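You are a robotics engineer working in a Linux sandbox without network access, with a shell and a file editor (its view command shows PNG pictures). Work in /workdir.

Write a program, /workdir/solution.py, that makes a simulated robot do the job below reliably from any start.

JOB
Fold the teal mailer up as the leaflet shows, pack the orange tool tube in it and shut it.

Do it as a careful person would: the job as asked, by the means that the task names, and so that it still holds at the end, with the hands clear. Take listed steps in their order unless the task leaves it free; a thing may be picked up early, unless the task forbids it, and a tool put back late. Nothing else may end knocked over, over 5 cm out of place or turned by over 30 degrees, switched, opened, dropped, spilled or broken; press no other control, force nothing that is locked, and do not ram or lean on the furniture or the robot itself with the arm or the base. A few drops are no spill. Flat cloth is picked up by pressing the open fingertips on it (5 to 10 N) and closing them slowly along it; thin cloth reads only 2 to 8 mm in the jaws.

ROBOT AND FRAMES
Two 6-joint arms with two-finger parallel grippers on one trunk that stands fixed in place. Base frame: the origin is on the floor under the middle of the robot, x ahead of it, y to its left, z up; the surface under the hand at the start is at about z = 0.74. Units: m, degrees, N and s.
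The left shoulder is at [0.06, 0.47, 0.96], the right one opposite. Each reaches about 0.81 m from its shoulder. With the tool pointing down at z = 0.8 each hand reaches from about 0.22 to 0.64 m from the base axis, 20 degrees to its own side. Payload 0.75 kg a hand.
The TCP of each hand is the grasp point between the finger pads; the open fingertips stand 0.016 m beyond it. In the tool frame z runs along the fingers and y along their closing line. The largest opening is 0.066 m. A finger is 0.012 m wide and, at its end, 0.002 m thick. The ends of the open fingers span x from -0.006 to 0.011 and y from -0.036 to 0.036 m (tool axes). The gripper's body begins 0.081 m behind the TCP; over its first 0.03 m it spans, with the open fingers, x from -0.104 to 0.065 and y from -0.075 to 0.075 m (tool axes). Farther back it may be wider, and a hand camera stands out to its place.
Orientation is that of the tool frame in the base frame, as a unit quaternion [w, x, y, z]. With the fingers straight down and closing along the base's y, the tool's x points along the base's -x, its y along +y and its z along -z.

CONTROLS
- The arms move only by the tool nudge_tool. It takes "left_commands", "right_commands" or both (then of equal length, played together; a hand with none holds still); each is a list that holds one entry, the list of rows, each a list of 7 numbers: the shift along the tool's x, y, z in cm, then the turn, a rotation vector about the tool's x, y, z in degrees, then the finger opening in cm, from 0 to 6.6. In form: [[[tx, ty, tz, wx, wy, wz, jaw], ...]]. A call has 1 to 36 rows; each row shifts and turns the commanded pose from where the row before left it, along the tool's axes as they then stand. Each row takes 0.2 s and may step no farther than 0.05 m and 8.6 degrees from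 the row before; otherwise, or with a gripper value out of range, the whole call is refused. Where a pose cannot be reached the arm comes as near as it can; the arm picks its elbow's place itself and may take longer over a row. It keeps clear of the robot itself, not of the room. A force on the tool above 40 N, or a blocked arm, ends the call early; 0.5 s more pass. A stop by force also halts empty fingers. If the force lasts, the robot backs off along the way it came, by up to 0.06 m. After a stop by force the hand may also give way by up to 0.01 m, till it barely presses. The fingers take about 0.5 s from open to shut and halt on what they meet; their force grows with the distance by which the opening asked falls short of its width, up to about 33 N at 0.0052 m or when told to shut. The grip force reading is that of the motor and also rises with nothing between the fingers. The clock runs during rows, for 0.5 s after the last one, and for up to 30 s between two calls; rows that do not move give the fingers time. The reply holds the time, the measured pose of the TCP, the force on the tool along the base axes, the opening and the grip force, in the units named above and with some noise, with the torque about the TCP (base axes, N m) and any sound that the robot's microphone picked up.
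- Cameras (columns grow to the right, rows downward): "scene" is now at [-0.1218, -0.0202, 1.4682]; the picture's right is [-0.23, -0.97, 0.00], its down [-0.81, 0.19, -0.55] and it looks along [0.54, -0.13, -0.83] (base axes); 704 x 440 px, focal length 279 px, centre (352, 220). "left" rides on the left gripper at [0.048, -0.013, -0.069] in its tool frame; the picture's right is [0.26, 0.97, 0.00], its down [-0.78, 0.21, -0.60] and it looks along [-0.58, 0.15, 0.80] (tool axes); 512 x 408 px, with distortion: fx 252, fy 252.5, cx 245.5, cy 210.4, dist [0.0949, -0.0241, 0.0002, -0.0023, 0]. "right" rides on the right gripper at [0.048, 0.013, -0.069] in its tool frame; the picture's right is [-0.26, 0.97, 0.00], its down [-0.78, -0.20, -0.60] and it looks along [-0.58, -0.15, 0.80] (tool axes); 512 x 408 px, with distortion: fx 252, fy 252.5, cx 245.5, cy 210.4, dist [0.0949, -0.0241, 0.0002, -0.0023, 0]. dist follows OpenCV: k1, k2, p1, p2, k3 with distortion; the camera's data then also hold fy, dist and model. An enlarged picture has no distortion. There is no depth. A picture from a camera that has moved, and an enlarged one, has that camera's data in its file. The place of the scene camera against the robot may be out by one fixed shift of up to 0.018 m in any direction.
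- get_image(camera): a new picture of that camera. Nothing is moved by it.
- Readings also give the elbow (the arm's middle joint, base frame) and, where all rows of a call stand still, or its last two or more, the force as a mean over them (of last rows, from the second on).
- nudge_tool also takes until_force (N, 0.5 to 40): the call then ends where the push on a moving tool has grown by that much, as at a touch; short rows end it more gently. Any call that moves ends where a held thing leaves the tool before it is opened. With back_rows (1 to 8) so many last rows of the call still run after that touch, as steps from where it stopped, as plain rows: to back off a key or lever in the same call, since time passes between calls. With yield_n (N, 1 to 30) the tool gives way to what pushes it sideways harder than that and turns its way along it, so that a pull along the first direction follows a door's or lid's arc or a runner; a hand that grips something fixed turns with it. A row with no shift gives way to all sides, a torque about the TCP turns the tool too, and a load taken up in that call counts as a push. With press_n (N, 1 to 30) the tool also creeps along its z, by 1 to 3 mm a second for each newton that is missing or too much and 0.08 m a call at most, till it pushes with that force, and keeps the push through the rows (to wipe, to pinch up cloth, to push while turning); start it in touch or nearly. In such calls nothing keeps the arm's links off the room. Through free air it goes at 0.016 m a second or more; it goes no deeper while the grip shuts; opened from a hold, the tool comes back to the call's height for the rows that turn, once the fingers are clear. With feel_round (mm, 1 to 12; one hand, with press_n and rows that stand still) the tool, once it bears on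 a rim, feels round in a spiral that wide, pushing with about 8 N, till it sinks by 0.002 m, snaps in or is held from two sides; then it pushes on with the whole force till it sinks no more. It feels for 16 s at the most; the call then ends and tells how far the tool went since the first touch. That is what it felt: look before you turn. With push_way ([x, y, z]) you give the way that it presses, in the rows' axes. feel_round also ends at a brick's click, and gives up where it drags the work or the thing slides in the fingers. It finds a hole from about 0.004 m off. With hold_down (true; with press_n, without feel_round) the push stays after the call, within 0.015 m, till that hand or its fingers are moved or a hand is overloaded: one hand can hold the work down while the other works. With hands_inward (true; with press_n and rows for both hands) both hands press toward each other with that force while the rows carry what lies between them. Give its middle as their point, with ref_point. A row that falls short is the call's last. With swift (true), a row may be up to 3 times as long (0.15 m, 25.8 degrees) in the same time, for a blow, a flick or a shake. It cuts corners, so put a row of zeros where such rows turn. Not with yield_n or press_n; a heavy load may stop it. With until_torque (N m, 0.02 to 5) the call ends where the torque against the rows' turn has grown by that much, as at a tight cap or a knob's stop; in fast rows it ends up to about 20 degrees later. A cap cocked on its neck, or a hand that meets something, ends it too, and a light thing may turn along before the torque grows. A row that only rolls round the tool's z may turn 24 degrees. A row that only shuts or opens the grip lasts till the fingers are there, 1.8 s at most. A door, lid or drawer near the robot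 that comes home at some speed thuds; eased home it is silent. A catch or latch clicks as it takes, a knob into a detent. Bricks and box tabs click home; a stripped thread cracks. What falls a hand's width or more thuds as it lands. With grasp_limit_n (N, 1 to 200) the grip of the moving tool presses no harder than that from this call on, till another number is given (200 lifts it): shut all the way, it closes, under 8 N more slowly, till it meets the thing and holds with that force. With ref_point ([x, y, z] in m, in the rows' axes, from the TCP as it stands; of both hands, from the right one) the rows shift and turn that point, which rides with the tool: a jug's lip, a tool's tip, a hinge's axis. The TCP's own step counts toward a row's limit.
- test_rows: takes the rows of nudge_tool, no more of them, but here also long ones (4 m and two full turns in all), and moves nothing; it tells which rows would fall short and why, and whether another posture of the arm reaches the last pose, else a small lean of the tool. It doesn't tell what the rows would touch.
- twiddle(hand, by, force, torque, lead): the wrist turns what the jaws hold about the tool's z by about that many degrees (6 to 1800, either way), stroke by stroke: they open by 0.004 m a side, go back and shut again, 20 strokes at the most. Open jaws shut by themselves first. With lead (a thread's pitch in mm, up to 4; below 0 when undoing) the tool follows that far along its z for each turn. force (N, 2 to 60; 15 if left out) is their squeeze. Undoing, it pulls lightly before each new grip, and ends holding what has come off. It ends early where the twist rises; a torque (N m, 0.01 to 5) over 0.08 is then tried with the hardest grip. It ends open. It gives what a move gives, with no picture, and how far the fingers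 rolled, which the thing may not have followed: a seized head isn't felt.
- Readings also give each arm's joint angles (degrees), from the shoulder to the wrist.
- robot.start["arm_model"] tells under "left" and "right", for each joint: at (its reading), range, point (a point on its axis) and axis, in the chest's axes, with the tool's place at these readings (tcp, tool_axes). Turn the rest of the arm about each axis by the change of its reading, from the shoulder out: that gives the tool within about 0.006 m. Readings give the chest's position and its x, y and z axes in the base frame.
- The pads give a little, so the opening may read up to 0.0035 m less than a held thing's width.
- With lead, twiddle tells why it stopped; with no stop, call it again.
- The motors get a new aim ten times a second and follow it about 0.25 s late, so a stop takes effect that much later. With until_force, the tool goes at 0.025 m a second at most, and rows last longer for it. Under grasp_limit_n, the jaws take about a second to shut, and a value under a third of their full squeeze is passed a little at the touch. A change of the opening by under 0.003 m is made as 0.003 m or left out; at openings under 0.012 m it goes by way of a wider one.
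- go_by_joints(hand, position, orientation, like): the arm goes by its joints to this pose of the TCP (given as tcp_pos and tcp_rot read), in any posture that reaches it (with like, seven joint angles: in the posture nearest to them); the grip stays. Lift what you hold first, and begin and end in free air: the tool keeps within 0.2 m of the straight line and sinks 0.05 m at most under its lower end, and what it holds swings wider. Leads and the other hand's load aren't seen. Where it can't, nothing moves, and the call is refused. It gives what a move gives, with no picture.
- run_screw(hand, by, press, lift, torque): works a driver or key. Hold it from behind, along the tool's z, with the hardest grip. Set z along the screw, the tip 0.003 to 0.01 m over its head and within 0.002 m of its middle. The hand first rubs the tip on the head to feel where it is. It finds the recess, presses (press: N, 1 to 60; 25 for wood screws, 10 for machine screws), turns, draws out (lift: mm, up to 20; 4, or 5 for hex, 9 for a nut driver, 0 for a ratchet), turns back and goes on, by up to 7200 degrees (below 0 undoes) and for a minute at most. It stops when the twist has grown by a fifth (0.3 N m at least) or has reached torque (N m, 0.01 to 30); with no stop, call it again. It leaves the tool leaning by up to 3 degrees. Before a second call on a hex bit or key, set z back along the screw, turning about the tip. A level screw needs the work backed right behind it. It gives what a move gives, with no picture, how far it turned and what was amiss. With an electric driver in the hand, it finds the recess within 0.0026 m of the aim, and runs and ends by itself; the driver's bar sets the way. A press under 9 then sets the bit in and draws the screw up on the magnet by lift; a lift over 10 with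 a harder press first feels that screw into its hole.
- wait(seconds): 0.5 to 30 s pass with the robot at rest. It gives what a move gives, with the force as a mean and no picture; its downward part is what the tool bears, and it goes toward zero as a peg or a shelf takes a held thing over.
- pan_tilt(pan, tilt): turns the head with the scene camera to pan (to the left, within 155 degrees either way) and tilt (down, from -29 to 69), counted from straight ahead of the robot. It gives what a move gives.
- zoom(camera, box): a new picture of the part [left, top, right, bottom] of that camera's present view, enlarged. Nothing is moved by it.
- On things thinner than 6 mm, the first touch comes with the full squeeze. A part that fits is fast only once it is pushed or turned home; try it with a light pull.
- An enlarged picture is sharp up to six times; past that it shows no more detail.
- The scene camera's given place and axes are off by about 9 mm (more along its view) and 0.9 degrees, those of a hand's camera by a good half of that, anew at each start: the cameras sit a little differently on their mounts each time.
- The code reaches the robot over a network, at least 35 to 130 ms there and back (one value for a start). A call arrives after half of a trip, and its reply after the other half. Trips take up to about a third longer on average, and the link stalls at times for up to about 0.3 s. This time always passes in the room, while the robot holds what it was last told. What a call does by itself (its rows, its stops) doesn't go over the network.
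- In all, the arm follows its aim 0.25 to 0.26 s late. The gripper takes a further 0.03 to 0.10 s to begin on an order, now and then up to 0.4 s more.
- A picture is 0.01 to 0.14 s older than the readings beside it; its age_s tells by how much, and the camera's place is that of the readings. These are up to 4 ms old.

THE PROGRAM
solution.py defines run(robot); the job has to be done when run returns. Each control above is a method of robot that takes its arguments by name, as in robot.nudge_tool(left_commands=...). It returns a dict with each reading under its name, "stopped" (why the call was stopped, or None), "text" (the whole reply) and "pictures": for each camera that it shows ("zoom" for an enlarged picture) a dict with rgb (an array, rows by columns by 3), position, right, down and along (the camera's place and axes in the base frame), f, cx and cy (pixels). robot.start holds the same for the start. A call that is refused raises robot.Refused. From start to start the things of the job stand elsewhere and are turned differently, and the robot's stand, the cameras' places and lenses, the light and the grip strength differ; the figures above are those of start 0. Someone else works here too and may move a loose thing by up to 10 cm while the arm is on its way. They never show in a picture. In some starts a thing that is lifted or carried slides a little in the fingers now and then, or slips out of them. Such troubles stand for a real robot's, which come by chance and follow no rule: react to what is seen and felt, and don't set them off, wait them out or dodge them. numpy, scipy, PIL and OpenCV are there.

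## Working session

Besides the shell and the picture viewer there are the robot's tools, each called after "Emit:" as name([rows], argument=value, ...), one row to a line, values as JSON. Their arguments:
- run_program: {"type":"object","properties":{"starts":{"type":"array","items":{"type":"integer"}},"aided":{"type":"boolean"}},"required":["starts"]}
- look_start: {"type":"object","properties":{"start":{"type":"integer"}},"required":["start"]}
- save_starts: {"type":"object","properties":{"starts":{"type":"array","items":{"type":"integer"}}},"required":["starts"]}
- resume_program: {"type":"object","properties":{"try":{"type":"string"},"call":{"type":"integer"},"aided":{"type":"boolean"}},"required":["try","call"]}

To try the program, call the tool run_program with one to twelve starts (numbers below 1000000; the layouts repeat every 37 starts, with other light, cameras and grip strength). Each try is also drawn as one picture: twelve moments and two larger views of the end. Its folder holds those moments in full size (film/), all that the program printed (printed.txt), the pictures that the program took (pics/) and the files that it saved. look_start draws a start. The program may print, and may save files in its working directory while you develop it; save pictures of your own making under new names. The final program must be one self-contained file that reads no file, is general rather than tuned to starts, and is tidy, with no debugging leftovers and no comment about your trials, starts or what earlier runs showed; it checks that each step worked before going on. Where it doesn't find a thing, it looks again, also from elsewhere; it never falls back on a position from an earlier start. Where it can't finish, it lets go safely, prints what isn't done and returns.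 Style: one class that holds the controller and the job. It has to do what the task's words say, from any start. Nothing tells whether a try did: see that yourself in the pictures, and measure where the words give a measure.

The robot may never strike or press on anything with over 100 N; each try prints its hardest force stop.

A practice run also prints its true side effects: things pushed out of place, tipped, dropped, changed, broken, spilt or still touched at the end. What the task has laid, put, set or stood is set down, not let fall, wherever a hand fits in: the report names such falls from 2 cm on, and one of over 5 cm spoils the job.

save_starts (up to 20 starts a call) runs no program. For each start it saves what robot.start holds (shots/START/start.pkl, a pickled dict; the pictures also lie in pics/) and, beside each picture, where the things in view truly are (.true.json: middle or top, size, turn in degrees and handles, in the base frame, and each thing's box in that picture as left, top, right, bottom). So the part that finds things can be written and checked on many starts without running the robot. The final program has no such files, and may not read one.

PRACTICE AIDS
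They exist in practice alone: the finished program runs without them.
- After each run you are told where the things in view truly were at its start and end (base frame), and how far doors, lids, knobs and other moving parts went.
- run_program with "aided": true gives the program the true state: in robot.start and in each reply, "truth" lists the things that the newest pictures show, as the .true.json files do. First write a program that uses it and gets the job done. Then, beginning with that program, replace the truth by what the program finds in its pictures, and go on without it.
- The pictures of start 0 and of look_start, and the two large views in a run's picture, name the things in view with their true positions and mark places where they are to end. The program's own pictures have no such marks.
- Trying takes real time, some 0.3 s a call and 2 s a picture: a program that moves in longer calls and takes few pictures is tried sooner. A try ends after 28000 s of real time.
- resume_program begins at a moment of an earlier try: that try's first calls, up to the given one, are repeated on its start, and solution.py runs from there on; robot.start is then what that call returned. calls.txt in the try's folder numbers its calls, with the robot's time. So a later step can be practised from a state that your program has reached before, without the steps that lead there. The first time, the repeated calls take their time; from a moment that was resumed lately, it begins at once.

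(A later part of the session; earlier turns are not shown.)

```bash
cd /workdir && cat see.py
```

```text
import cv2
from scipy.ndimage import map_coordinates
from scipy.optimize import least_squares
from ctl import *


def blank():
    """The panels of the flat mailer (mm; u toward the lid, v to the left): parent, crease point and axis, outline."""
    def both(half):
        return half + [(u, -v) for u, v in half[::-1]]

    panels = {'floor': (None, (0, 0), (0, 0), both([(-56.5, 93.5), (56.5, 93.5)])),
              'front wall': ('floor', (-56.5, 0), (0, 1), both([(-110.5, 90.5), (-56.5, 90.5)])),
              'back wall': ('floor', (56.5, 0), (0, -1), both([(56.5, 90.5), (109.7, 90.5)])),
              'lid': ('back wall', (109.7, 0), (0, -1), both([(109.7, 82.5), (219, 82.5)])),
              'tuck': ('lid', (219, 0), (0, -1), both([(219, 77.7), (247, 77.7), (256, 75.5), (264.8, 67.2), (267.5, 56)]))}
    ear = [(60.3, 90.5), (60.3, 141), (63, 143.8), (92.2, 143.8), (106.4, 119), (108.3, 90.5)]
    for hand, side in SIDE.items():
        for name, parent, outline in (
                ('front ear', 'front wall', [(-u, v) for u, v in ear]), ('back ear', 'back wall', ear),
                ('outer', 'floor', [(-58.5, 93.5), (58.5, 93.5), (58.5, 147), (-58.5, 147)]),
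                ('top', hand + ' outer', [(-54.5, 147), (54.5, 147), (54.5, 154), (-54.5, 154)]),
                ('inner', hand + ' top', [(-54, 154), (54, 154), (51, 206.4), (-51, 206.4)]),
                ('wing', 'lid', [(113, 82.5), (120.4, 98.5), (127.6, 106.3), (143.5, 118.2), (160.5, 127), (198.3, 127),
                                 (214.2, 82.5)])):
            panels[f'{hand} {name}'] = parent, (0, side * outline[0][1]), (side, 0), [(u, side * v) for u, v in outline]
    return panels


def slabs():
    """Each panel as a 3 mm slab: its bounding planes, which of them are cut edges, and points along its rims."""
    planes, cut, rims = np.zeros((len(PANELS), 12, 4)), np.zeros((len(PANELS), 12), bool), []
    planes[:] = 0, 0, 1, 1.5
    planes[:, 0, 2] = -1
    for i, (name, (_, _, _, outline)) in enumerate(PANELS.items()):
        corners = np.c_[outline, np.zeros(len(outline))]
        creases = [(np.r_[at, 0], np.r_[axis, 0]) for other, (parent, at, axis, _) in PANELS.items()
                   if parent and name in (other, parent)]
        for k, (a, b) in enumerate(zip(corners, np.roll(corners, 1, 0)), 2):
            length = np.linalg.norm(b - a)
            along = (b - a) / length
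            out = np.cross(along, Z) * np.sign(np.cross(along, Z) @ (a - corners.mean(0)))
            planes[i, k] = *out, out @ a
            cut[i, k] = all(np.abs(np.cross([a - at, b - at], axis)).max() > 0.1 for at, axis in creases)
            for s in np.linspace(3, length - 3, int(length / 4.5)):
                point = a + s * along
                u, v = np.abs(point[:2])
                notch, tab = name == 'front wall' and v < 13, v > 206 and 17 < u < 43
                rims += [[i, *(point + z * Z), *along] for z in (-1.5, 1.5) if not (notch or tab)]
    return planes, cut, np.array(rims)


PANELS = blank()
FLAT = dict.fromkeys(PANELS, 0.)
PLANES, CUT, RIMS = slabs()


def folded(angles):
    """Rotation and shift of each panel from the flat blank, and its crease's axis and point, in the mailer's frame."""
    frames = {None: (np.eye(3), np.zeros(3), None, None)}
    for name, (parent, at, axis, _) in PANELS.items():
        R, t = frames[parent][:2]
        at, axis = np.r_[at, 0.], np.r_[axis, 0.]
        fold = turn(axis, angles[name])
        frames[name] = R @ fold, t + R @ (at - fold @ at), R @ axis, t + R @ at
    R, t, axes, points = (np.array([frames[name][k] for name in PANELS]) for k in range(4))
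    return R, t + 1.5 * Z, axes, points + 1.5 * Z


def carried_by(name):
    return {name} | carried_by(PANELS[name][0]) if name else set()


CHAIN = np.array([[crease in carried_by(name) for crease in PANELS] for name in PANELS])


def camera_pose(picture):
    u, _, v = np.linalg.svd(np.c_[picture['right'], picture['down'], picture['along']])
    return np.array(picture['position']), u @ v


def project(picture, points):
    """Pixels of points given in the camera's axes."""
    depth = np.maximum(points[..., 2], 1e-6)
    x, y = points[..., 0] / depth, points[..., 1] / depth
    if 'dist' in picture:
        k1, k2, p1, p2, k3 = picture['dist']
        r = np.minimum(x * x + y * y, 2.2)
        gain = 1 + r * (k1 + r * (k2 + r * k3))
        x, y = x * gain + 2 * p1 * x * y + p2 * (r + 2 * x * x), y * gain + p1 * (r + 2 * y * y) + 2 * p2 * x * y
    return np.stack([picture['cx'] + picture['f'] * x, picture['cy'] + picture.get('fy', picture['f']) * y], -1) - 0.5


def sample(image, pixels, beyond=0):
    return map_coordinates(image, [pixels[..., 1], pixels[..., 0]], order=1, cval=beyond)


def colours(picture):
    """Add maps of the teal tint's strength, of what is teal, and of the grey things (arms, deck) that hide it."""
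    rgb = cv2.GaussianBlur(picture['rgb'].astype('f4'), (0, 0), 0.6)
    high, low = rgb.max(2), rgb.min(2)
    red, green, blue = cv2.split(rgb)
    tint = np.maximum(green - red - np.maximum(green - blue, 0) * np.clip((high - 55) / 30, 0, 1), 0)      # deep shade is short of blue
    grey = cv2.morphologyEx(((high - low < 0.2 * high + 5) & (high < 150)).astype('u1'), cv2.MORPH_OPEN, np.ones((5, 5)))
    return dict(picture, tint=tint, teal=np.clip((tint / (high + 10) - 0.2) / 0.15, 0, 1), grey=grey.astype('f4'))


def cast(frames, eye, rays):
    """How far along each ray (in ray lengths) the card is met first, and whether that is on a teal face."""
    R, t = frames[:2]
    room = (PLANES[..., 3] - np.einsum('pkj,pij,pi->pk', PLANES[..., :3], R, eye - t)).astype('f4')[..., None]
    rate = np.einsum('pkj,pij->pki', PLANES[..., :3], R).astype('f4') @ rays.T.astype('f4') + np.float32(1e-9)
    reach = room / rate
    entry = np.where(rate < 0, reach, 0)
    first = entry.max(1)
    first[(first >= np.where(rate > 0, reach, 9).min(1)) | (first <= 0)] = 9
    panel, index = first.argmin(0), np.arange(len(rays))
    depth = first[panel, index]
    return depth, (depth < 9) & ~CUT[panel, entry[panel, :, index].argmax(1)]


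def borders(picture, eye, view, frames):
    """The points of the card's rims at which teal is seen to end: panel, place, pixel, and the way out of the teal."""
    panel = RIMS[:, 0].astype(int)
    R = frames[0][panel]
    points, along = np.einsum('nij,nj->ni', R, RIMS[:, 1:4]) + frames[1][panel], np.einsum('nij,nj->ni', R, RIMS[:, 4:])
    rays = points - eye
    across = np.cross(rays, along)
    across *= ((rays @ view[:, 2]) / picture['f'] / (np.linalg.norm(across, axis=1) + 1e-9))[:, None]
    pixels = project(picture, rays @ view)
    keep = np.flatnonzero((rays @ view[:, 2] > 30) & (pixels > 4).all(1) & (pixels < np.array(picture['rgb'].shape[1::-1]) - 5).all(1))
    (near, teal), (other_near, other) = (cast(frames, eye, rays[keep] + k * across[keep]) for k in (-0.3, 0.3))
    edge = (teal != other) & (np.minimum(near, other_near) > 1 - 4 / np.linalg.norm(rays[keep], axis=1))
    keep, across = keep[edge], across[keep[edge]] * np.where(teal[edge], 1, -1)[:, None]
    wide = cast(frames, eye, rays[keep] - 2.5 * across)[1] & ~cast(frames, eye, rays[keep] + 2.5 * across)[1]
    keep, across = keep[wide], across[wide]
    tangent = project(picture, (rays[keep] + along[keep]) @ view) - pixels[keep]
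    out = tangent[:, ::-1] * [1, -1] / np.linalg.norm(tangent, axis=1)[:, None]
    out *= np.sign(((project(picture, (rays[keep] + across) @ view) - pixels[keep]) * out).sum(1))[:, None]
    return panel[keep], points[keep], pixels[keep], out


def offsets(picture, pixels, out, span):
    """How far out from each pixel the teal does end, whether such an end was found, and whether the place is hidden."""
    steps = np.arange(-span - 3, span + 3.1, 0.5)
    line = pixels[:, None] + out[:, None] * steps[:, None]
    teal, tint, index = sample(picture['teal'], line, np.nan), sample(picture['tint'], line), np.arange(len(pixels))
    drop = np.nan_to_num(teal[:, 3:-9] - teal[:, 9:-3])
    best = (drop * np.exp(-0.5 * (steps[6:-6] / span) ** 2)).argmax(1)
    window = tint[index[:, None], best[:, None] + np.arange(13)]
    level = window[:, :2].mean(1) + 1e-3
    window = np.minimum.accumulate(np.minimum(window / level[:, None], 1), axis=1)
    offset = steps[best] - 0.25 + 0.5 * window.sum(1)
    hidden = sample(picture['grey'], pixels + out * (offset[:, None] + 4)) > 0.3
    found = (drop[index, best] > 0.6) & ~hidden
    return offset, found, hidden | (sample(picture['grey'], pixels - 3 * out) > 0.3)


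def fit(picture, camera, pose, angles, doubt, spans=(14, 9, 6, 4, 3, 3)):
    """Fit the mailer's pose and crease angles to a picture; doubt is how far each may be off (mm, degrees).

    Gives the pose, the angles, per panel the counts of border points met and missed, and the fit's covariance."""
    (origin, axes), angles, moved = pose, dict(angles), np.zeros(len(doubt))
    for span in spans:
        eye, view, frames = 1000 * (camera[0] - origin) @ axes, axes.T @ camera[1], folded(angles)
        panel, points, pixels, out = borders(picture, eye, view, frames)
        offset, found, hidden = offsets(picture, pixels, out, span)
        slope = np.stack([((project(picture, (points + 0.1 * a - eye) @ view) - pixels) * out).sum(1) * 10 for a in np.eye(3)], 1)
        swing = np.einsum('npi,ni->np', np.cross(frames[2], points[:, None] - frames[3]), slope) * CHAIN[panel]
        J = np.c_[slope, np.radians(np.c_[np.cross(points, slope), swing])]
        step = np.zeros(len(doubt))
        for _ in range(4):
            weight = 0.5 * found / (1 + ((offset - J @ step) / max(0.6, span / 4)) ** 2)
            stiffness = J.T @ (J * weight[:, None]) + np.diag(doubt ** -2.)
            step = np.linalg.solve(stiffness, J.T @ (weight * offset) - moved / doubt ** 2)
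        moved += step
        origin, axes = origin + axes @ step[:3] / 1000, axes @ turn(step[3:6], 1)
        angles = {name: angles[name] + change for name, change in zip(PANELS, step[6:])}
    met = found & (np.abs(offset - J @ step) < 1.5)
    counts = [dict(zip(PANELS, np.bincount(panel, kind, len(PANELS)))) for kind in (met, ~met & ~hidden)]
    return (origin, axes), angles, *counts, np.linalg.inv(stiffness)


def corners(angles):
    """The corners of each panel in the mailer's frame."""
    R, t = folded(angles)[:2]
    return [np.array(outline) @ R[i, :, :2].T + t[i] for i, (*_, outline) in enumerate(PANELS.values())]


def block(low, high):
    return np.array([[x, y, z] for x in (low[0], high[0]) for y in (low[1], high[1]) for z in (low[2], high[2])])


def heading_of(axes):
    return np.degrees(np.arctan2(axes[1, 0], axes[0, 0]))


CELL = 0.003
GRID = np.dstack(np.broadcast_arrays(np.arange(0, 0.85, CELL)[:, None], np.arange(-0.55, 0.6, CELL), TABLE))


def from_above(picture, camera, image, beyond=0):
    """A map of the picture, laid out on the grid of the table top."""
    return sample(image.astype('f4'), project(picture, (GRID - camera[0]) @ camera[1]), beyond)


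def cover(votes, camera, near, solids, headings):
    """The pose on the table at which convex solids, each given with the index of its map, cover the most votes.

    Also gives the mean of the first map under its solids."""
    best = -np.inf, None, 0
    for heading in headings:
        axes = turn(Z, heading)
        rays = [(kind, near + points @ axes.T / 1000 - camera[0]) for kind, points in solids]
        shadows = [(kind, (camera[0] + r * (TABLE - camera[0][2]) / r[:, 2:] - near)[:, 1::-1] / CELL)
                   for kind, r in sorted(rays, key=lambda solid: -np.linalg.norm(solid[1].mean(0)))]
        half = int(max(np.abs(shadow).max() for _, shadow in shadows)) + 2
        shape = np.zeros((2 * half + 1, 2 * half + 1), 'u1')
        for kind, shadow in shadows:
            cv2.fillConvexPoly(shape, cv2.convexHull((16 * (shadow + half)).astype('i4')), kind + 1, shift=4)
        scores = np.array([cv2.filter2D(vote, -1, (shape == kind + 1).astype('f4'), borderType=cv2.BORDER_CONSTANT)
                           for kind, vote in enumerate(votes)])
        cell = np.unravel_index(scores.sum(0).argmax(), GRID.shape[:2])
        if scores.sum(0)[cell] > best[0]:
            best = scores.sum(0)[cell], (GRID[cell], axes), scores[0][cell] / (shape == 1).sum()
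    return best[1:]


def search(picture, camera, near, angles, headings):
    """The pose at which the mailer's outline best covers what is teal, and how well it does."""
    vote = from_above(picture, camera, 2 * picture['teal'] - 1 + picture['grey'])
    return cover([vote], camera, near, [(0, points) for points in corners(angles)], headings)


def warmth(picture):
    red, green, blue = cv2.split(picture['rgb'].astype('f4'))
    return (2 * red - green - blue) / (red + 10)


def search_tube(picture, camera, near, headings, lifted, wood):
    """The pose at which the tube's body best covers what is more orange than the wood, its label white and its cap black."""
    hue, strength, light = cv2.split(cv2.cvtColor(picture['rgb'].astype('f4') / 255, cv2.COLOR_RGB2HSV))
    warm = from_above(picture, camera, np.maximum(warmth(picture) * (np.abs(hue - 26) < 13) * (light > 0.3), wood + 0.05), wood)
    orange = np.clip((cv2.morphologyEx(warm, cv2.MORPH_TOPHAT, np.ones((19, 19))) - 0.05) / 0.08, 0, 1)
    white, black = (from_above(picture, camera, image) for image in ((strength < 0.25) & (light > 0.35), light < 0.3))
    solids = block((-65, -13, 0), (52, 13, 26)), block((-40, -12, 26), (32, 12, 27)), block((52, -13, 0), (65, 13, 27))
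    return cover([orange - 0.2 * white, 0.25 * np.maximum(white, orange), 0.7 * black], camera, near,
                 [(kind, solid + lifted * Z) for kind, solid in enumerate(solids)], headings)


def doubts(pose, angle=1e-3, loose=(), wide=15):
    return np.r_[pose, [wide if name in loose else angle if name != 'floor' else 1e-3 for name in PANELS]]


def share(result):
    """Of the border points of a fit that are not hidden, the share that were met."""
    met, missed = (sum(count.values()) for count in result[2:4])
    return met / (met + missed + 10)


def merit(result):
    return sum(result[2].values()) - 0.7 * sum(result[3].values())


# Places (mm above the table) and leans from which the left hand's camera looks at the flat blank.
WIDE_VIEWS = [((380, 70, 200), (40, 45, 5)), ((360, 200, 160), (120, 25, -125)), ((290, 90, 180), (145, 55, 130))]
CLOSE_VIEWS = [((340, 240, 120), (55, 40, -135)), ((320, 220, 200), (115, 50, 55)), ((340, 100, 200), (30, 50, 25))]
FLIPPED_VIEWS = [((370, 240, 140), (45, 50, -130)), ((380, 190, 110), (125, 55, -80)), ((300, 260, 200), (100, 55, 100))]
# How far an arm's joint readings, its foot and its camera's mount may be off; then the same for the scene camera.
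ARM_DOUBT = np.r_[np.radians([0.5, 1, 1, 2, 2, 3]), np.tile([0.005] * 3 + [0.009] * 3, 2)]
SCENE_DOUBT = np.array([0.015] * 3 + [0.016] * 3)


class Eyes(Ctl):
    # ---------------------------------------------------------------- seeing
< truncated lines 276-350 >
...        axes = turn(Z, heading)
                miss = sight['weight'] @ np.r_[1000 * (p + R @ shift - [*place, TABLE]) @ axes, np.degrees(rotvec(axes.T @ R @ tilt))]
                rows.append(miss / (1 + miss @ miss / 25) ** 0.25)
            return np.concatenate(rows)

        x = np.concatenate([self.fault['left'], self.fault['right'], self.fault['scene'], *self.places])
        x = least_squares(errors, x, x_scale=np.r_[doubt, np.tile([0.01, 0.01, 1], len(self.places))], max_nfev=12, ftol=1e-3).x
        self.fault, places = split(x)
        self.places = list(places)
        self.origin, self.axes = np.array([*places[-1][:2], TABLE]), turn(Z, places[-1][2])
        self.note('adjust', len(good), len(self.sights), errors(x)[42:].std())

    def calibrate(self, *rounds):
        """Look at the flat blank through every camera, and learn from that how the arms' readings err."""
        for _ in range(3):
            first = len(self.sights)
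            self.places.append(np.r_[self.origin[:2], heading_of(self.axes)])
            self.sight('scene')
            for views, near in rounds:
                for place, leaning in views:
                    ways = {h: [self.base(h, np.array(place) / 1000, lean(*leaning), 66)] for h in SIDE}
                    if place == views[0][0]:
                        self.reach(ways, near=near)
                    else:
                        self.move(ways, hold=1)
                    for h in SIDE:
                        self.sight(h)
                self.leave(*SIDE, up=1)
            self.sight('scene')
            before, after = self.sights[first], self.sights[-1]
            if before['merit'] and after['merit'] and np.linalg.norm(before['pose'][0] - after['pose'][0]) < 0.012:
                break
            del self.sights[first:], self.places[-1]
            self.find_mailer(range(-90, 91, 5))
        else:
            raise RuntimeError('the blank cannot be measured')
        for _ in range(2):
            self.adjust()
            for sight in self.sights[first:]:
                self.match(sight)
        self.adjust()

    def look(self, *creases, find=True):
        """Measure where the mailer is and how it is folded; the named creases may stand at any angle."""
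        loose = {name for crease in creases for name in self.guesses(crease)[0]}
        doubt = doubts([8, 8, 0.3, 0.2, 0.2, 2.5], 3, loose)
        for _ in range(2):
            picture, camera = self.picture(self.extent())
            best = fit(picture, camera, (self.origin, self.axes), self.angles, doubt)
            for crease in creases:
                pose, angles = best[:2]
                best = max(best, *(fit(picture, camera, pose, {**angles, **guess}, doubt, (12, 7, 4, 3))
                                   for guess in self.guesses(crease)), key=merit)
            best = fit(picture, camera, *best[:2], doubts([4, 4, 0.3, 0.2, 0.2, 1], 2), (4, 3, 3))
            self.seen(best)
            if share(best) > 0.6:
                (origin, axes), angles, spread = best[0], best[1], dict(zip(PANELS, np.diag(best[4])[6:]))
                self.origin, self.axes = np.array([*origin[:2], TABLE]), turn(Z, heading_of(axes))
                self.angles.update({name: angles[name] for name in PANELS if name in loose or spread[name] < 2})
                for hand in filter(self.rolled, SIDE):
                    self.angles.update({hand + ' top': 92, hand + ' inner': 87})
                return
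            if not find:
                break
            self.find_mailer(heading_of(self.axes) + np.arange(-45, 46, 5), [self.pan])
        raise RuntimeError('the mailer is not where it was expected')

    def rolled(self, hand):
        """A side wall stays upright only when its flap is down inside the ears."""
        return self.angles[hand + ' outer'] > 83

    @staticmethod
    def guesses(crease):
        """Angles from which to try fitting a crease, the lid with its flap, or the three creases of a hand's side."""
        if crease in SIDE:
            return [{crease + ' outer': outer, crease + ' top': bend, crease + ' inner': bend}
                    for outer, bend in [(90, 90), *product(range(0, 73, 18), range(0, 61, 15))]]
        if crease == 'lid':
            return [{'lid': lid, 'tuck': tuck} for lid, tuck in [(91, 89), (80, 96), (70, 102), (0, 0), *product(range(0, 71, 14), (45, 70))]]
        return [{crease: angle} for angle in range(-45 if 'ear' in crease else 0, 110, 12)]

    def spot_tube(self, near, lifted=0):
        """The likeliest pose of the tube (x is its long axis) about a place and mm above the table, or None."""
        view = self.picture(near + lifted / 1000 * Z + block((-0.12, -0.12, 0), (0.12, 0.12, 0.03)))
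        (place, axes), _ = search_tube(*view, near, range(0, 360, 12), lifted, self.wood)
        pose, score = search_tube(*view, place, heading_of(axes) + np.arange(-8, 9, 2), lifted, self.wood)
        self.note('tube', *1000 * pose[0][:2], heading_of(pose[1]), 100 * score)
        return pose if score > (0.28 if np.linalg.norm(pose[0] - near) < 0.035 else 0.42) else None

    def find_tube(self):
        """Look for the tube where it was last, then all over the bench."""
        places = [np.array([x, y, TABLE]) for x in (0.5, 0.3) for y in (0.12, 0.4, -0.2)]
        for near in [self.tube[0], *places] if self.tube else places:
            pose = self.spot_tube(near)
            if pose and np.linalg.norm(pose[0] - near) > 0.05:
                pose = self.spot_tube(pose[0])
            if pose:
                self.tube = pose
                return
        raise RuntimeError('the tube is not to be seen')

    def study_bench(self):
        """Find the gap at the bench's left edge, how near the leaflet's foot comes, and how red the wood looks."""
        picture, camera = self.picture(block((0.28, -0.15, TABLE), (0.74, 0.42, TABLE)))
        high, low = (from_above(picture, camera, image) for image in (picture['rgb'].max(2), picture['rgb'].min(2)))
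        x, y = GRID[:, 0, 0], GRID[0, :, 1]
        dark = np.convolve((high < 55)[(x > 0.28) & (x < 0.6)].mean(0), [0.25, 0.5, 0.25], 'same') * (np.abs(y - 0.22) < 0.18)
        gap = (dark > 0.6 * dark.max()) & (np.abs(y - y[dark.argmax()]) < 0.012)
        self.gap = y[gap].mean() if dark.max() > 0.2 else 0.27
        white = cv2.morphologyEx(((low > 0.8 * high) & (low > 140)).astype('u1'), cv2.MORPH_CLOSE, np.ones((3, 3)))
        white = cv2.morphologyEx(white, cv2.MORPH_OPEN, np.ones((9, 9)))[:, np.abs(y) < 0.1].any(1) & (x > 0.45)
        self.foot = x[white].min() if white.any() else x[-1]
        warm = from_above(picture, camera, warmth(picture))[(x > 0.28) & (x < 0.7)][:, (y > -0.15) & (y < self.gap)]
        self.wood = np.median(warm[warm > 0.3])
        self.note('bench', 1000 * self.gap, 1000 * self.foot, 100 * dark.max(), 100 * self.wood)
```

Emit:
run_program(starts=[1,2,6,9], aided=true)

```text
start 1: the program ran to its end; ended at 1164 s after 747 calls; force stops 0; side effects: none; picture: runs/060_start1/film.png
truly, at the start (base frame, m): teal mailer middle [0.359, -0.017, 0.741], turned -93.0 degrees; orange tool tube middle [0.469, 0.235, 0.753], turned -21.0 degrees; teal mailer inside top [0.363, -0.017, 0.743], turned -93.0 degrees; teal mailer front wall middle [0.277, -0.013, 0.741], turned to 0.0 degrees (shut 90.0, open 0.0); teal mailer right front ear middle [0.272, -0.127, 0.741], turned to -0.0 degrees (shut 90.0, open 0.0); teal mailer right outer wall middle [0.353, -0.136, 0.741], turned to -0.0 degrees (shut 90.0, open 0.0); teal mailer right wall top middle [0.352, -0.166, 0.741], turned to 0.0 degrees (shut 90.0, open 0.0); teal mailer right inner wall middle [0.35, -0.196, 0.741], turned to 0.0 degrees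 (shut 90.0, open 0.0); teal mailer left front ear middle [0.283, 0.102, 0.741], turned to -0.0 degrees (shut 90.0, open 0.0); teal mailer right back ear middle [0.435, -0.135, 0.741], turned to 0.0 degrees (shut 90.0, open 0.0); teal mailer back wall middle [0.442, -0.021, 0.741], turned to -0.0 degrees (shut 90.0, open 0.0); teal mailer left inner wall middle [0.368, 0.162, 0.741], turned to 0.0 degrees (shut 90.0, open 0.0); teal mailer left wall top middle [0.367, 0.133, 0.741], turned to 0.0 degrees (shut 90.0, open 0.0); teal mailer left outer wall middle [0.365, 0.103, 0.741], turned to -0.0 degrees (shut 90.0, open 0.0); teal mailer left back ear middle [0.446, 0.094, 0.741], turned to 0.0 degrees (shut 90.0, open 0.0); red hose plug middle [0.284, -0.319, 0.747], turned 0.0 degrees
truly, at the end (base frame, m): teal mailer middle [0.379, 0.045, 0.741], turned -89.0 degrees; teal mailer inside top [0.383, 0.045, 0.743], turned -89.0 degrees; yellow hose plug middle [0.374, -0.339, 0.747], turned 0.0 degrees; blue hose plug middle [0.329, -0.344, 0.747], turned 0.0 degrees; teal mailer right wall top middle [0.38, -0.045, 0.794], turned to 92.2 degrees (shut 90.0, open 0.0); red hose plug middle [0.284, -0.319, 0.747], turned 0.0 degrees; pin block middle [0.378, 0.685, 0.752], turned -90.0 degrees; teal mailer right outer wall middle [0.381, -0.049, 0.768], turned to 89.5 degrees (shut 90.0, open 0.0); teal mailer right inner wall middle [0.38, -0.042, 0.768], turned to 87.1 degrees (shut 90.0, open 0.0); teal mailer right lid wing middle [0.381, -0.034, 0.773], turned to 98.4 degrees (shut 90.0, open 0.0); teal mailer left wall top middle [0.377, 0.135, 0.794], turned to 93.0 degrees (shut 90.0, open 0.0); teal mailer right front ear middle [0.348, -0.046,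 0.767], turned to 89.5 degrees (shut 90.0, open 0.0); teal mailer left back ear middle [0.408, 0.135, 0.766], turned to 89.5 degrees (shut 90.0, open 0.0); hose chart middle [0.657, -0.575, 0.873], turned -90.0 degrees; teal mailer left outer wall middle [0.377, 0.138, 0.768], turned to 89.5 degrees (shut 90.0, open 0.0); teal mailer left inner wall middle [0.377, 0.131, 0.768], turned to 86.3 degrees (shut 90.0, open 0.0)
truly, parts that move: teal mailer front wall turns from 90 (shut) to 0 (open) degrees: 0 at the start, 0 to 146.7 on the way, 89.6 at the end; teal mailer right front ear turns from 90 (shut) to 0 (open) degrees: -0 at the start, -23.8 to 172 on the way, 89.5 at the end; teal mailer right outer wall turns from 90 (shut) to 0 (open) degrees: -0 at the start, -0.1 to 90.5 on the way, 89.5 at the end; teal mailer right wall top turns from 90 (shut) to 0 (open) degrees: 0 at the start, -0.7 to 99.3 on the way, 92.2 at the end; teal mailer right inner wall turns from 90 (shut) to 0 (open) degrees: 0 at the start, -0.8 to 108.4 on the way, 87.1 at the end; teal mailer left front ear turns from 90 (shut) to 0 (open) degrees: -0 at the start, -24 to 172 on the way, 89.5 at the end; teal mailer right back ear turns from 90 (shut) to 0 (open) degrees: 0 at the start, -40.2 to 172 on the way, 89.5 at the end; teal mailer back wall turns from 90 (shut) to 0 (open) degrees: -0 at the start, -0 to 151.2 on the way, 90.9 at the end
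FAILED could not shut the lid
{'slide the mailer': 5, 'shut the lid': 6}

start 2: the program ran to its end; ended at 996 s after 652 calls; force stops 1, the hardest at 45 N; side effects: none; picture: runs/060_start2/film.png
truly, at the start (base frame, m): teal mailer middle [0.255, -0.02, 0.742], turned -112.0 degrees; orange tool tube middle [0.431, 0.122, 0.755], turned 177.0 degrees; teal mailer inside top [0.258, -0.022, 0.743], turned -112.0 degrees; teal mailer right lid wing middle [0.371, -0.176, 0.741], turned to 0.0 degrees (shut 90.0, open 0.0); teal mailer lid middle [0.407, -0.081, 0.742], turned to -0.0 degrees (shut 90.0, open 0.0); teal mailer tuck flap middle [0.48, -0.11, 0.742], turned to -0.0 degrees (shut 90.0, open 0.0); teal mailer right back ear middle [0.288, -0.157, 0.741], turned to 0.0 degrees (shut 90.0, open 0.0); teal mailer back wall middle [0.332, -0.051, 0.742], turned to 0.0 degrees (shut 90.0, open 0.0); teal mailer left inner wall middle [0.321, 0.146, 0.742], turned to 0.0 degrees (shut 90.0, open 0.0); teal mailer left wall top middle [0.31, 0.119, 0.742], turned to -0.0 degrees (shut 90.0, open 0.0); teal mailer left outer wall middle [0.299, 0.091, 0.742], turned to -0.0 degrees (shut 90.0, open 0.0); teal mailer left back ear middle [0.373, 0.056, 0.742], turned to 0.0 degrees (shut 90.0, open 0.0); teal mailer left lid wing middle [0.446, 0.013, 0.742], turned to 0.0 degrees (shut 90.0, open 0.0); teal mailer left front ear middle [0.221, 0.117, 0.742], turned to -0.0 degrees (shut 90.0, open 0.0); teal mailer right outer wall middle [0.21, -0.132, 0.742], turned to -0.0 degrees (shut 90.0, open 0.0); teal mailer right inner wall middle [0.188, -0.187, 0.742], turned to -0.0 degrees (shut 90.0, open 0.0)
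truly, at the end (base frame, m): teal mailer middle [0.413, 0.11, 0.741], turned -84.0 degrees; orange tool tube middle [0.423, 0.128, 0.756], turned -89.0 degrees; teal mailer inside top [0.417, 0.11, 0.743], turned -84.0 degrees; teal mailer left lid wing middle [0.408, 0.189, 0.823], turned to 98.0 degrees (shut 90.0, open 0.0); pin block middle [0.378, 0.585, 0.752], turned -90.0 degrees; teal mailer left wall top middle [0.403, 0.199, 0.794], turned to 92.2 degrees (shut 90.0, open 0.0); teal mailer left back ear middle [0.435, 0.202, 0.766], turned to 89.5 degrees (shut 90.0, open 0.0); teal mailer left outer wall middle [0.403, 0.203, 0.768], turned to 89.5 degrees (shut 90.0, open 0.0); teal mailer left inner wall middle [0.404, 0.195, 0.768], turned to 87.0 degrees (shut 90.0, open 0.0); teal mailer left front ear middle [0.372, 0.196, 0.766], turned to 89.5 degrees (shut 90.0, open 0.0); leaflet middle [0.675, -0.082, 0.873], turned -84.0 degrees; teal mailer lid middle [0.431, 0.111, 0.835], turned to 42.1 degrees (shut 90.0, open 0.0); teal mailer tuck flap middle [0.373, 0.105, 0.865], turned to 71.0 degrees (shut 90.0, open 0.0); yellow hose plug middle [0.374, -0.439, 0.747], turned 0.0 degrees; drilled hub middle [0.339, 0.688, 0.754], turned -110.0 degrees; blue hose plug middle [0.329, -0.444, 0.747], turned 0.0 degrees
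truly, parts that move: teal mailer right lid wing turns from 90 (shut) to 0 (open) degrees: 0 at the start, -3 to 172 on the way, 98.1 at the end; teal mailer lid turns from 90 (shut) to 0 (open) degrees: -0 at the start, -3.8 to 72.9 on the way, 42.1 at the end; teal mailer tuck flap turns from 90 (shut) to 0 (open) degrees: -0 at the start, -0 to 121.1 on the way, 71 at the end; teal mailer right back ear turns from 90 (shut) to 0 (open) degrees: 0 at the start, -38.7 to 172 on the way, 89.5 at the end; teal mailer back wall turns from 90 (shut) to 0 (open) degrees: 0 at the start, 0 to 150.8 on the way, 90.9 at the end; teal mailer left inner wall turns from 90 (shut) to 0 (open) degrees: 0 at the start, 0 to 105.3 on the way, 87 at the end; teal mailer left wall top turns from 90 (shut) to 0 (open) degrees: -0 at the start, -0.3 to 93.5 on the way, 92.2 at the end; teal mailer left outer wall turns from 90 (shut) to 0 (open) degrees: -0 at the start, -0.1 to 90.9 on the way, 89.5 at the end
While trying to shut the lid: the lid is stuck
FAILED the mailer is not to be seen
{'slide the mailer': 3, 'fold the right side': 2}

start 6: the program ran to its end; ended at 1123 s after 722 calls; force stops 1, the hardest at 40 N; side effects: none; picture: runs/060_start6/film.png
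truly, at the start (base frame, m): teal mailer middle [0.254, -0.052, 0.741], turned -104.0 degrees; orange tool tube middle [0.438, 0.139, 0.753], turned -35.0 degrees; teal mailer inside top [0.258, -0.053, 0.743], turned -104.0 degrees; teal mailer back wall middle [0.335, -0.072, 0.741], turned to -0.0 degrees (shut 90.0, open 0.0); teal mailer right back ear middle [0.306, -0.183, 0.741], turned to 0.0 degrees (shut 90.0, open 0.0); teal mailer lid middle [0.414, -0.091, 0.741], turned to -0.0 degrees (shut 90.0, open 0.0); teal mailer right lid wing middle [0.391, -0.19, 0.741], turned to 0.0 degrees (shut 90.0, open 0.0); teal mailer left inner wall middle [0.297, 0.122, 0.741], turned to 0.0 degrees (shut 90.0, open 0.0); teal mailer right outer wall middle [0.225, -0.168, 0.741], turned to -0.0 degrees (shut 90.0, open 0.0); teal mailer left wall top middle [0.29, 0.094, 0.741], turned to 0.0 degrees (shut 90.0, open 0.0); teal mailer left outer wall middle [0.283, 0.065, 0.741], turned to -0.0 degrees (shut 90.0, open 0.0); teal mailer left back ear middle [0.361, 0.04, 0.741], turned to 0.0 degrees (shut 90.0, open 0.0); teal mailer right wall top middle [0.218, -0.197, 0.741], turned to 0.0 degrees (shut 90.0, open 0.0); teal mailer tuck flap middle [0.489, -0.11, 0.741], turned to -0.0 degrees (shut 90.0, open 0.0); teal mailer left lid wing middle [0.439, 0.007, 0.741], turned to 0.0 degrees (shut 90.0, open 0.0); teal mailer right inner wall middle [0.211, -0.225, 0.741], turned to 0.0 degrees (shut 90.0, open 0.0)
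truly, at the end (base frame, m): teal mailer middle [0.346, 0.024, 0.741], turned -87.0 degrees; teal mailer inside top [0.35, 0.024, 0.743], turned -87.0 degrees; pin block middle [0.378, 0.585, 0.752], turned -90.0 degrees; teal mailer right wall top middle [0.351, -0.066, 0.794], turned to 93.2 degrees (shut 90.0, open 0.0); teal mailer right lid wing middle [0.347, -0.056, 0.795], turned to 97.9 degrees (shut 90.0, open 0.0); leaflet middle [0.705, -0.091, 0.873], turned -86.0 degrees; teal mailer right back ear middle [0.382, -0.065, 0.766], turned to 89.5 degrees (shut 90.0, open 0.0); yellow hose plug middle [0.374, -0.439, 0.747], turned 0.0 degrees; teal mailer right outer wall middle [0.351, -0.07, 0.768], turned to 89.5 degrees (shut 90.0, open 0.0); drilled hub middle [0.339, 0.688, 0.754], turned -110.0 degrees; teal mailer right inner wall middle [0.351, -0.063, 0.768], turned to 86.0 degrees (shut 90.0, open 0.0); blue hose plug middle [0.329, -0.444, 0.747], turned 0.0 degrees; teal mailer right front ear middle [0.319, -0.068, 0.767], turned to 89.5 degrees (shut 90.0, open 0.0); red hose plug middle [0.284, -0.419, 0.747], turned 0.0 degrees; teal mailer lid middle [0.35, 0.024, 0.813], turned to 69.2 degrees (shut 90.0, open 0.0); teal mailer left wall top middle [0.342, 0.114, 0.794], turned to 93.6 degrees (shut 90.0, open 0.0)
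truly, parts that move: teal mailer back wall turns from 90 (shut) to 0 (open) degrees: -0 at the start, -0 to 153.3 on the way, 91.4 at the end; teal mailer right back ear turns from 90 (shut) to 0 (open) degrees: 0 at the start, -48.1 to 172 on the way, 89.5 at the end; teal mailer lid turns from 90 (shut) to 0 (open) degrees: -0 at the start, -1.4 to 74.5 on the way, 69.2 at the end; teal mailer right lid wing turns from 90 (shut) to 0 (open) degrees: 0 at the start, -2.3 to 172 on the way, 97.9 at the end; teal mailer left inner wall turns from 90 (shut) to 0 (open) degrees: 0 at the start, -0.2 to 106.6 on the way, 85.6 at the end; teal mailer right outer wall turns from 90 (shut) to 0 (open) degrees: -0 at the start, -0.2 to 90.6 on the way, 89.5 at the end; teal mailer left wall top turns from 90 (shut) to 0 (open) degrees: 0 at the start, -0.3 to 96.6 on the way, 93.6 at the end; teal mailer left outer wall turns from 90 (shut) to 0 (open) degrees: -0 at the start, -0.1 to 90.8 on the way, 89.5 at the end
While trying to slide the mailer: stopped in row 4 (right hand): the force on the tool passed its limit at 40 N (the readings are from after the stop); the commanded pose is now the measured one
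While trying to fold the left side: the mailer has been moved
While trying to shut the lid: the lid is stuck
FAILED the mailer is not to be seen
{'slide the mailer': 6, 'raise the front wall': 2, 'fold the left side': 2}

start 9: the program ran to its end; ended at 1374 s after 878 calls; force stops 0; side effects: none; picture: runs/060_start9/film.png
truly, at the start (base frame, m): teal mailer middle [0.313, 0.0, 0.741], turned -81.0 degrees; orange tool tube middle [0.516, 0.224, 0.753], turned -32.0 degrees; teal mailer inside top [0.317, 0.001, 0.743], turned -81.0 degrees; teal mailer left back ear middle [0.376, 0.126, 0.741], turned to 0.0 degrees (shut 90.0, open 0.0); teal mailer left inner wall middle [0.285, 0.177, 0.741], turned to 0.0 degrees (shut 90.0, open 0.0); teal mailer left wall top middle [0.289, 0.148, 0.741], turned to 0.0 degrees (shut 90.0, open 0.0); teal mailer left outer wall middle [0.294, 0.119, 0.741], turned to -0.0 degrees (shut 90.0, open 0.0); teal mailer left lid wing middle [0.461, 0.126, 0.741], turned to 0.0 degrees (shut 90.0, open 0.0); teal mailer right outer wall middle [0.331, -0.118, 0.741], turned to -0.0 degrees (shut 90.0, open 0.0); teal mailer right wall top middle [0.336, -0.148, 0.741], turned to 0.0 degrees (shut 90.0, open 0.0); teal mailer right inner wall middle [0.341, -0.177, 0.741], turned to 0.0 degrees (shut 90.0, open 0.0); teal mailer right front ear middle [0.25, -0.126, 0.741], turned to -0.0 degrees (shut 90.0, open 0.0); teal mailer right back ear middle [0.411, -0.1, 0.741], turned to 0.0 degrees (shut 90.0, open 0.0); teal mailer left front ear middle [0.214, 0.101, 0.741], turned to -0.0 degrees (shut 90.0, open 0.0); teal mailer back wall middle [0.395, 0.013, 0.741], turned to -0.0 degrees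 (shut 90.0, open 0.0); teal mailer lid middle [0.475, 0.026, 0.741], turned to -0.0 degrees (shut 90.0, open 0.0)
truly, at the end (base frame, m): teal mailer middle [0.379, 0.043, 0.741], turned -89.0 degrees; teal mailer inside top [0.383, 0.043, 0.743], turned -89.0 degrees; yellow hose plug middle [0.425, -0.339, 0.747], turned 0.0 degrees; blue hose plug middle [0.38, -0.344, 0.747], turned 0.0 degrees; red hose plug middle [0.335, -0.319, 0.747], turned 0.0 degrees; teal mailer right wall top middle [0.38, -0.047, 0.794], turned to 93.1 degrees (shut 90.0, open 0.0); teal mailer left wall top middle [0.377, 0.133, 0.795], turned to 87.4 degrees (shut 90.0, open 0.0); pin block middle [0.428, 0.685, 0.752], turned -90.0 degrees; teal mailer left back ear middle [0.409, 0.133, 0.766], turned to 89.5 degrees (shut 90.0, open 0.0); teal mailer right back ear middle [0.412, -0.047, 0.766], turned to 89.5 degrees (shut 90.0, open 0.0); teal mailer left outer wall middle [0.377, 0.136, 0.768], turned to 89.5 degrees (shut 90.0, open 0.0); teal mailer right outer wall middle [0.381, -0.051, 0.768], turned to 89.5 degrees (shut 90.0, open 0.0); teal mailer left inner wall middle [0.377, 0.129, 0.769], turned to 91.8 degrees (shut 90.0, open 0.0); teal mailer right inner wall middle [0.38, -0.044, 0.768], turned to 86.1 degrees (shut 90.0, open 0.0); teal mailer right lid wing middle [0.381, -0.036, 0.773], turned to 98.3 degrees (shut 90.0, open 0.0); teal mailer left lid wing middle [0.378, 0.122, 0.773], turned to 98.2 degrees (shut 90.0, open 0.0)
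truly, parts that move: teal mailer left back ear turns from 90 (shut) to 0 (open) degrees: 0 at the start, -50.1 to 172 on the way, 89.5 at the end; teal mailer left inner wall turns from 90 (shut) to 0 (open) degrees: 0 at the start, -0.1 to 110.8 on the way, 91.8 at the end; teal mailer left wall top turns from 90 (shut) to 0 (open) degrees: 0 at the start, -0.3 to 97.6 on the way, 87.4 at the end; teal mailer left outer wall turns from 90 (shut) to 0 (open) degrees: -0 at the start, -0.2 to 90.6 on the way, 89.5 at the end; teal mailer left lid wing turns from 90 (shut) to 0 (open) degrees: 0 at the start, -6.6 to 172 on the way, 98.2 at the end; teal mailer right outer wall turns from 90 (shut) to 0 (open) degrees: -0 at the start, -0.1 to 90.6 on the way, 89.5 at the end; teal mailer right wall top turns from 90 (shut) to 0 (open) degrees: 0 at the start, -0.4 to 98.6 on the way, 93.1 at the end; teal mailer right inner wall turns from 90 (shut) to 0 (open) degrees: 0 at the start, -0.1 to 109.6 on the way, 86.1 at the end
While trying to raise the back wall: the left back ear did not come up
While trying to fold the left side: the mailer has been moved
FAILED could not shut the lid
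{'slide the mailer': 5, 'raise the back wall': 2, 'raise the front wall': 2, 'fold the left side': 3, 'fold the right side': 2, 'shut the lid': 6}
```

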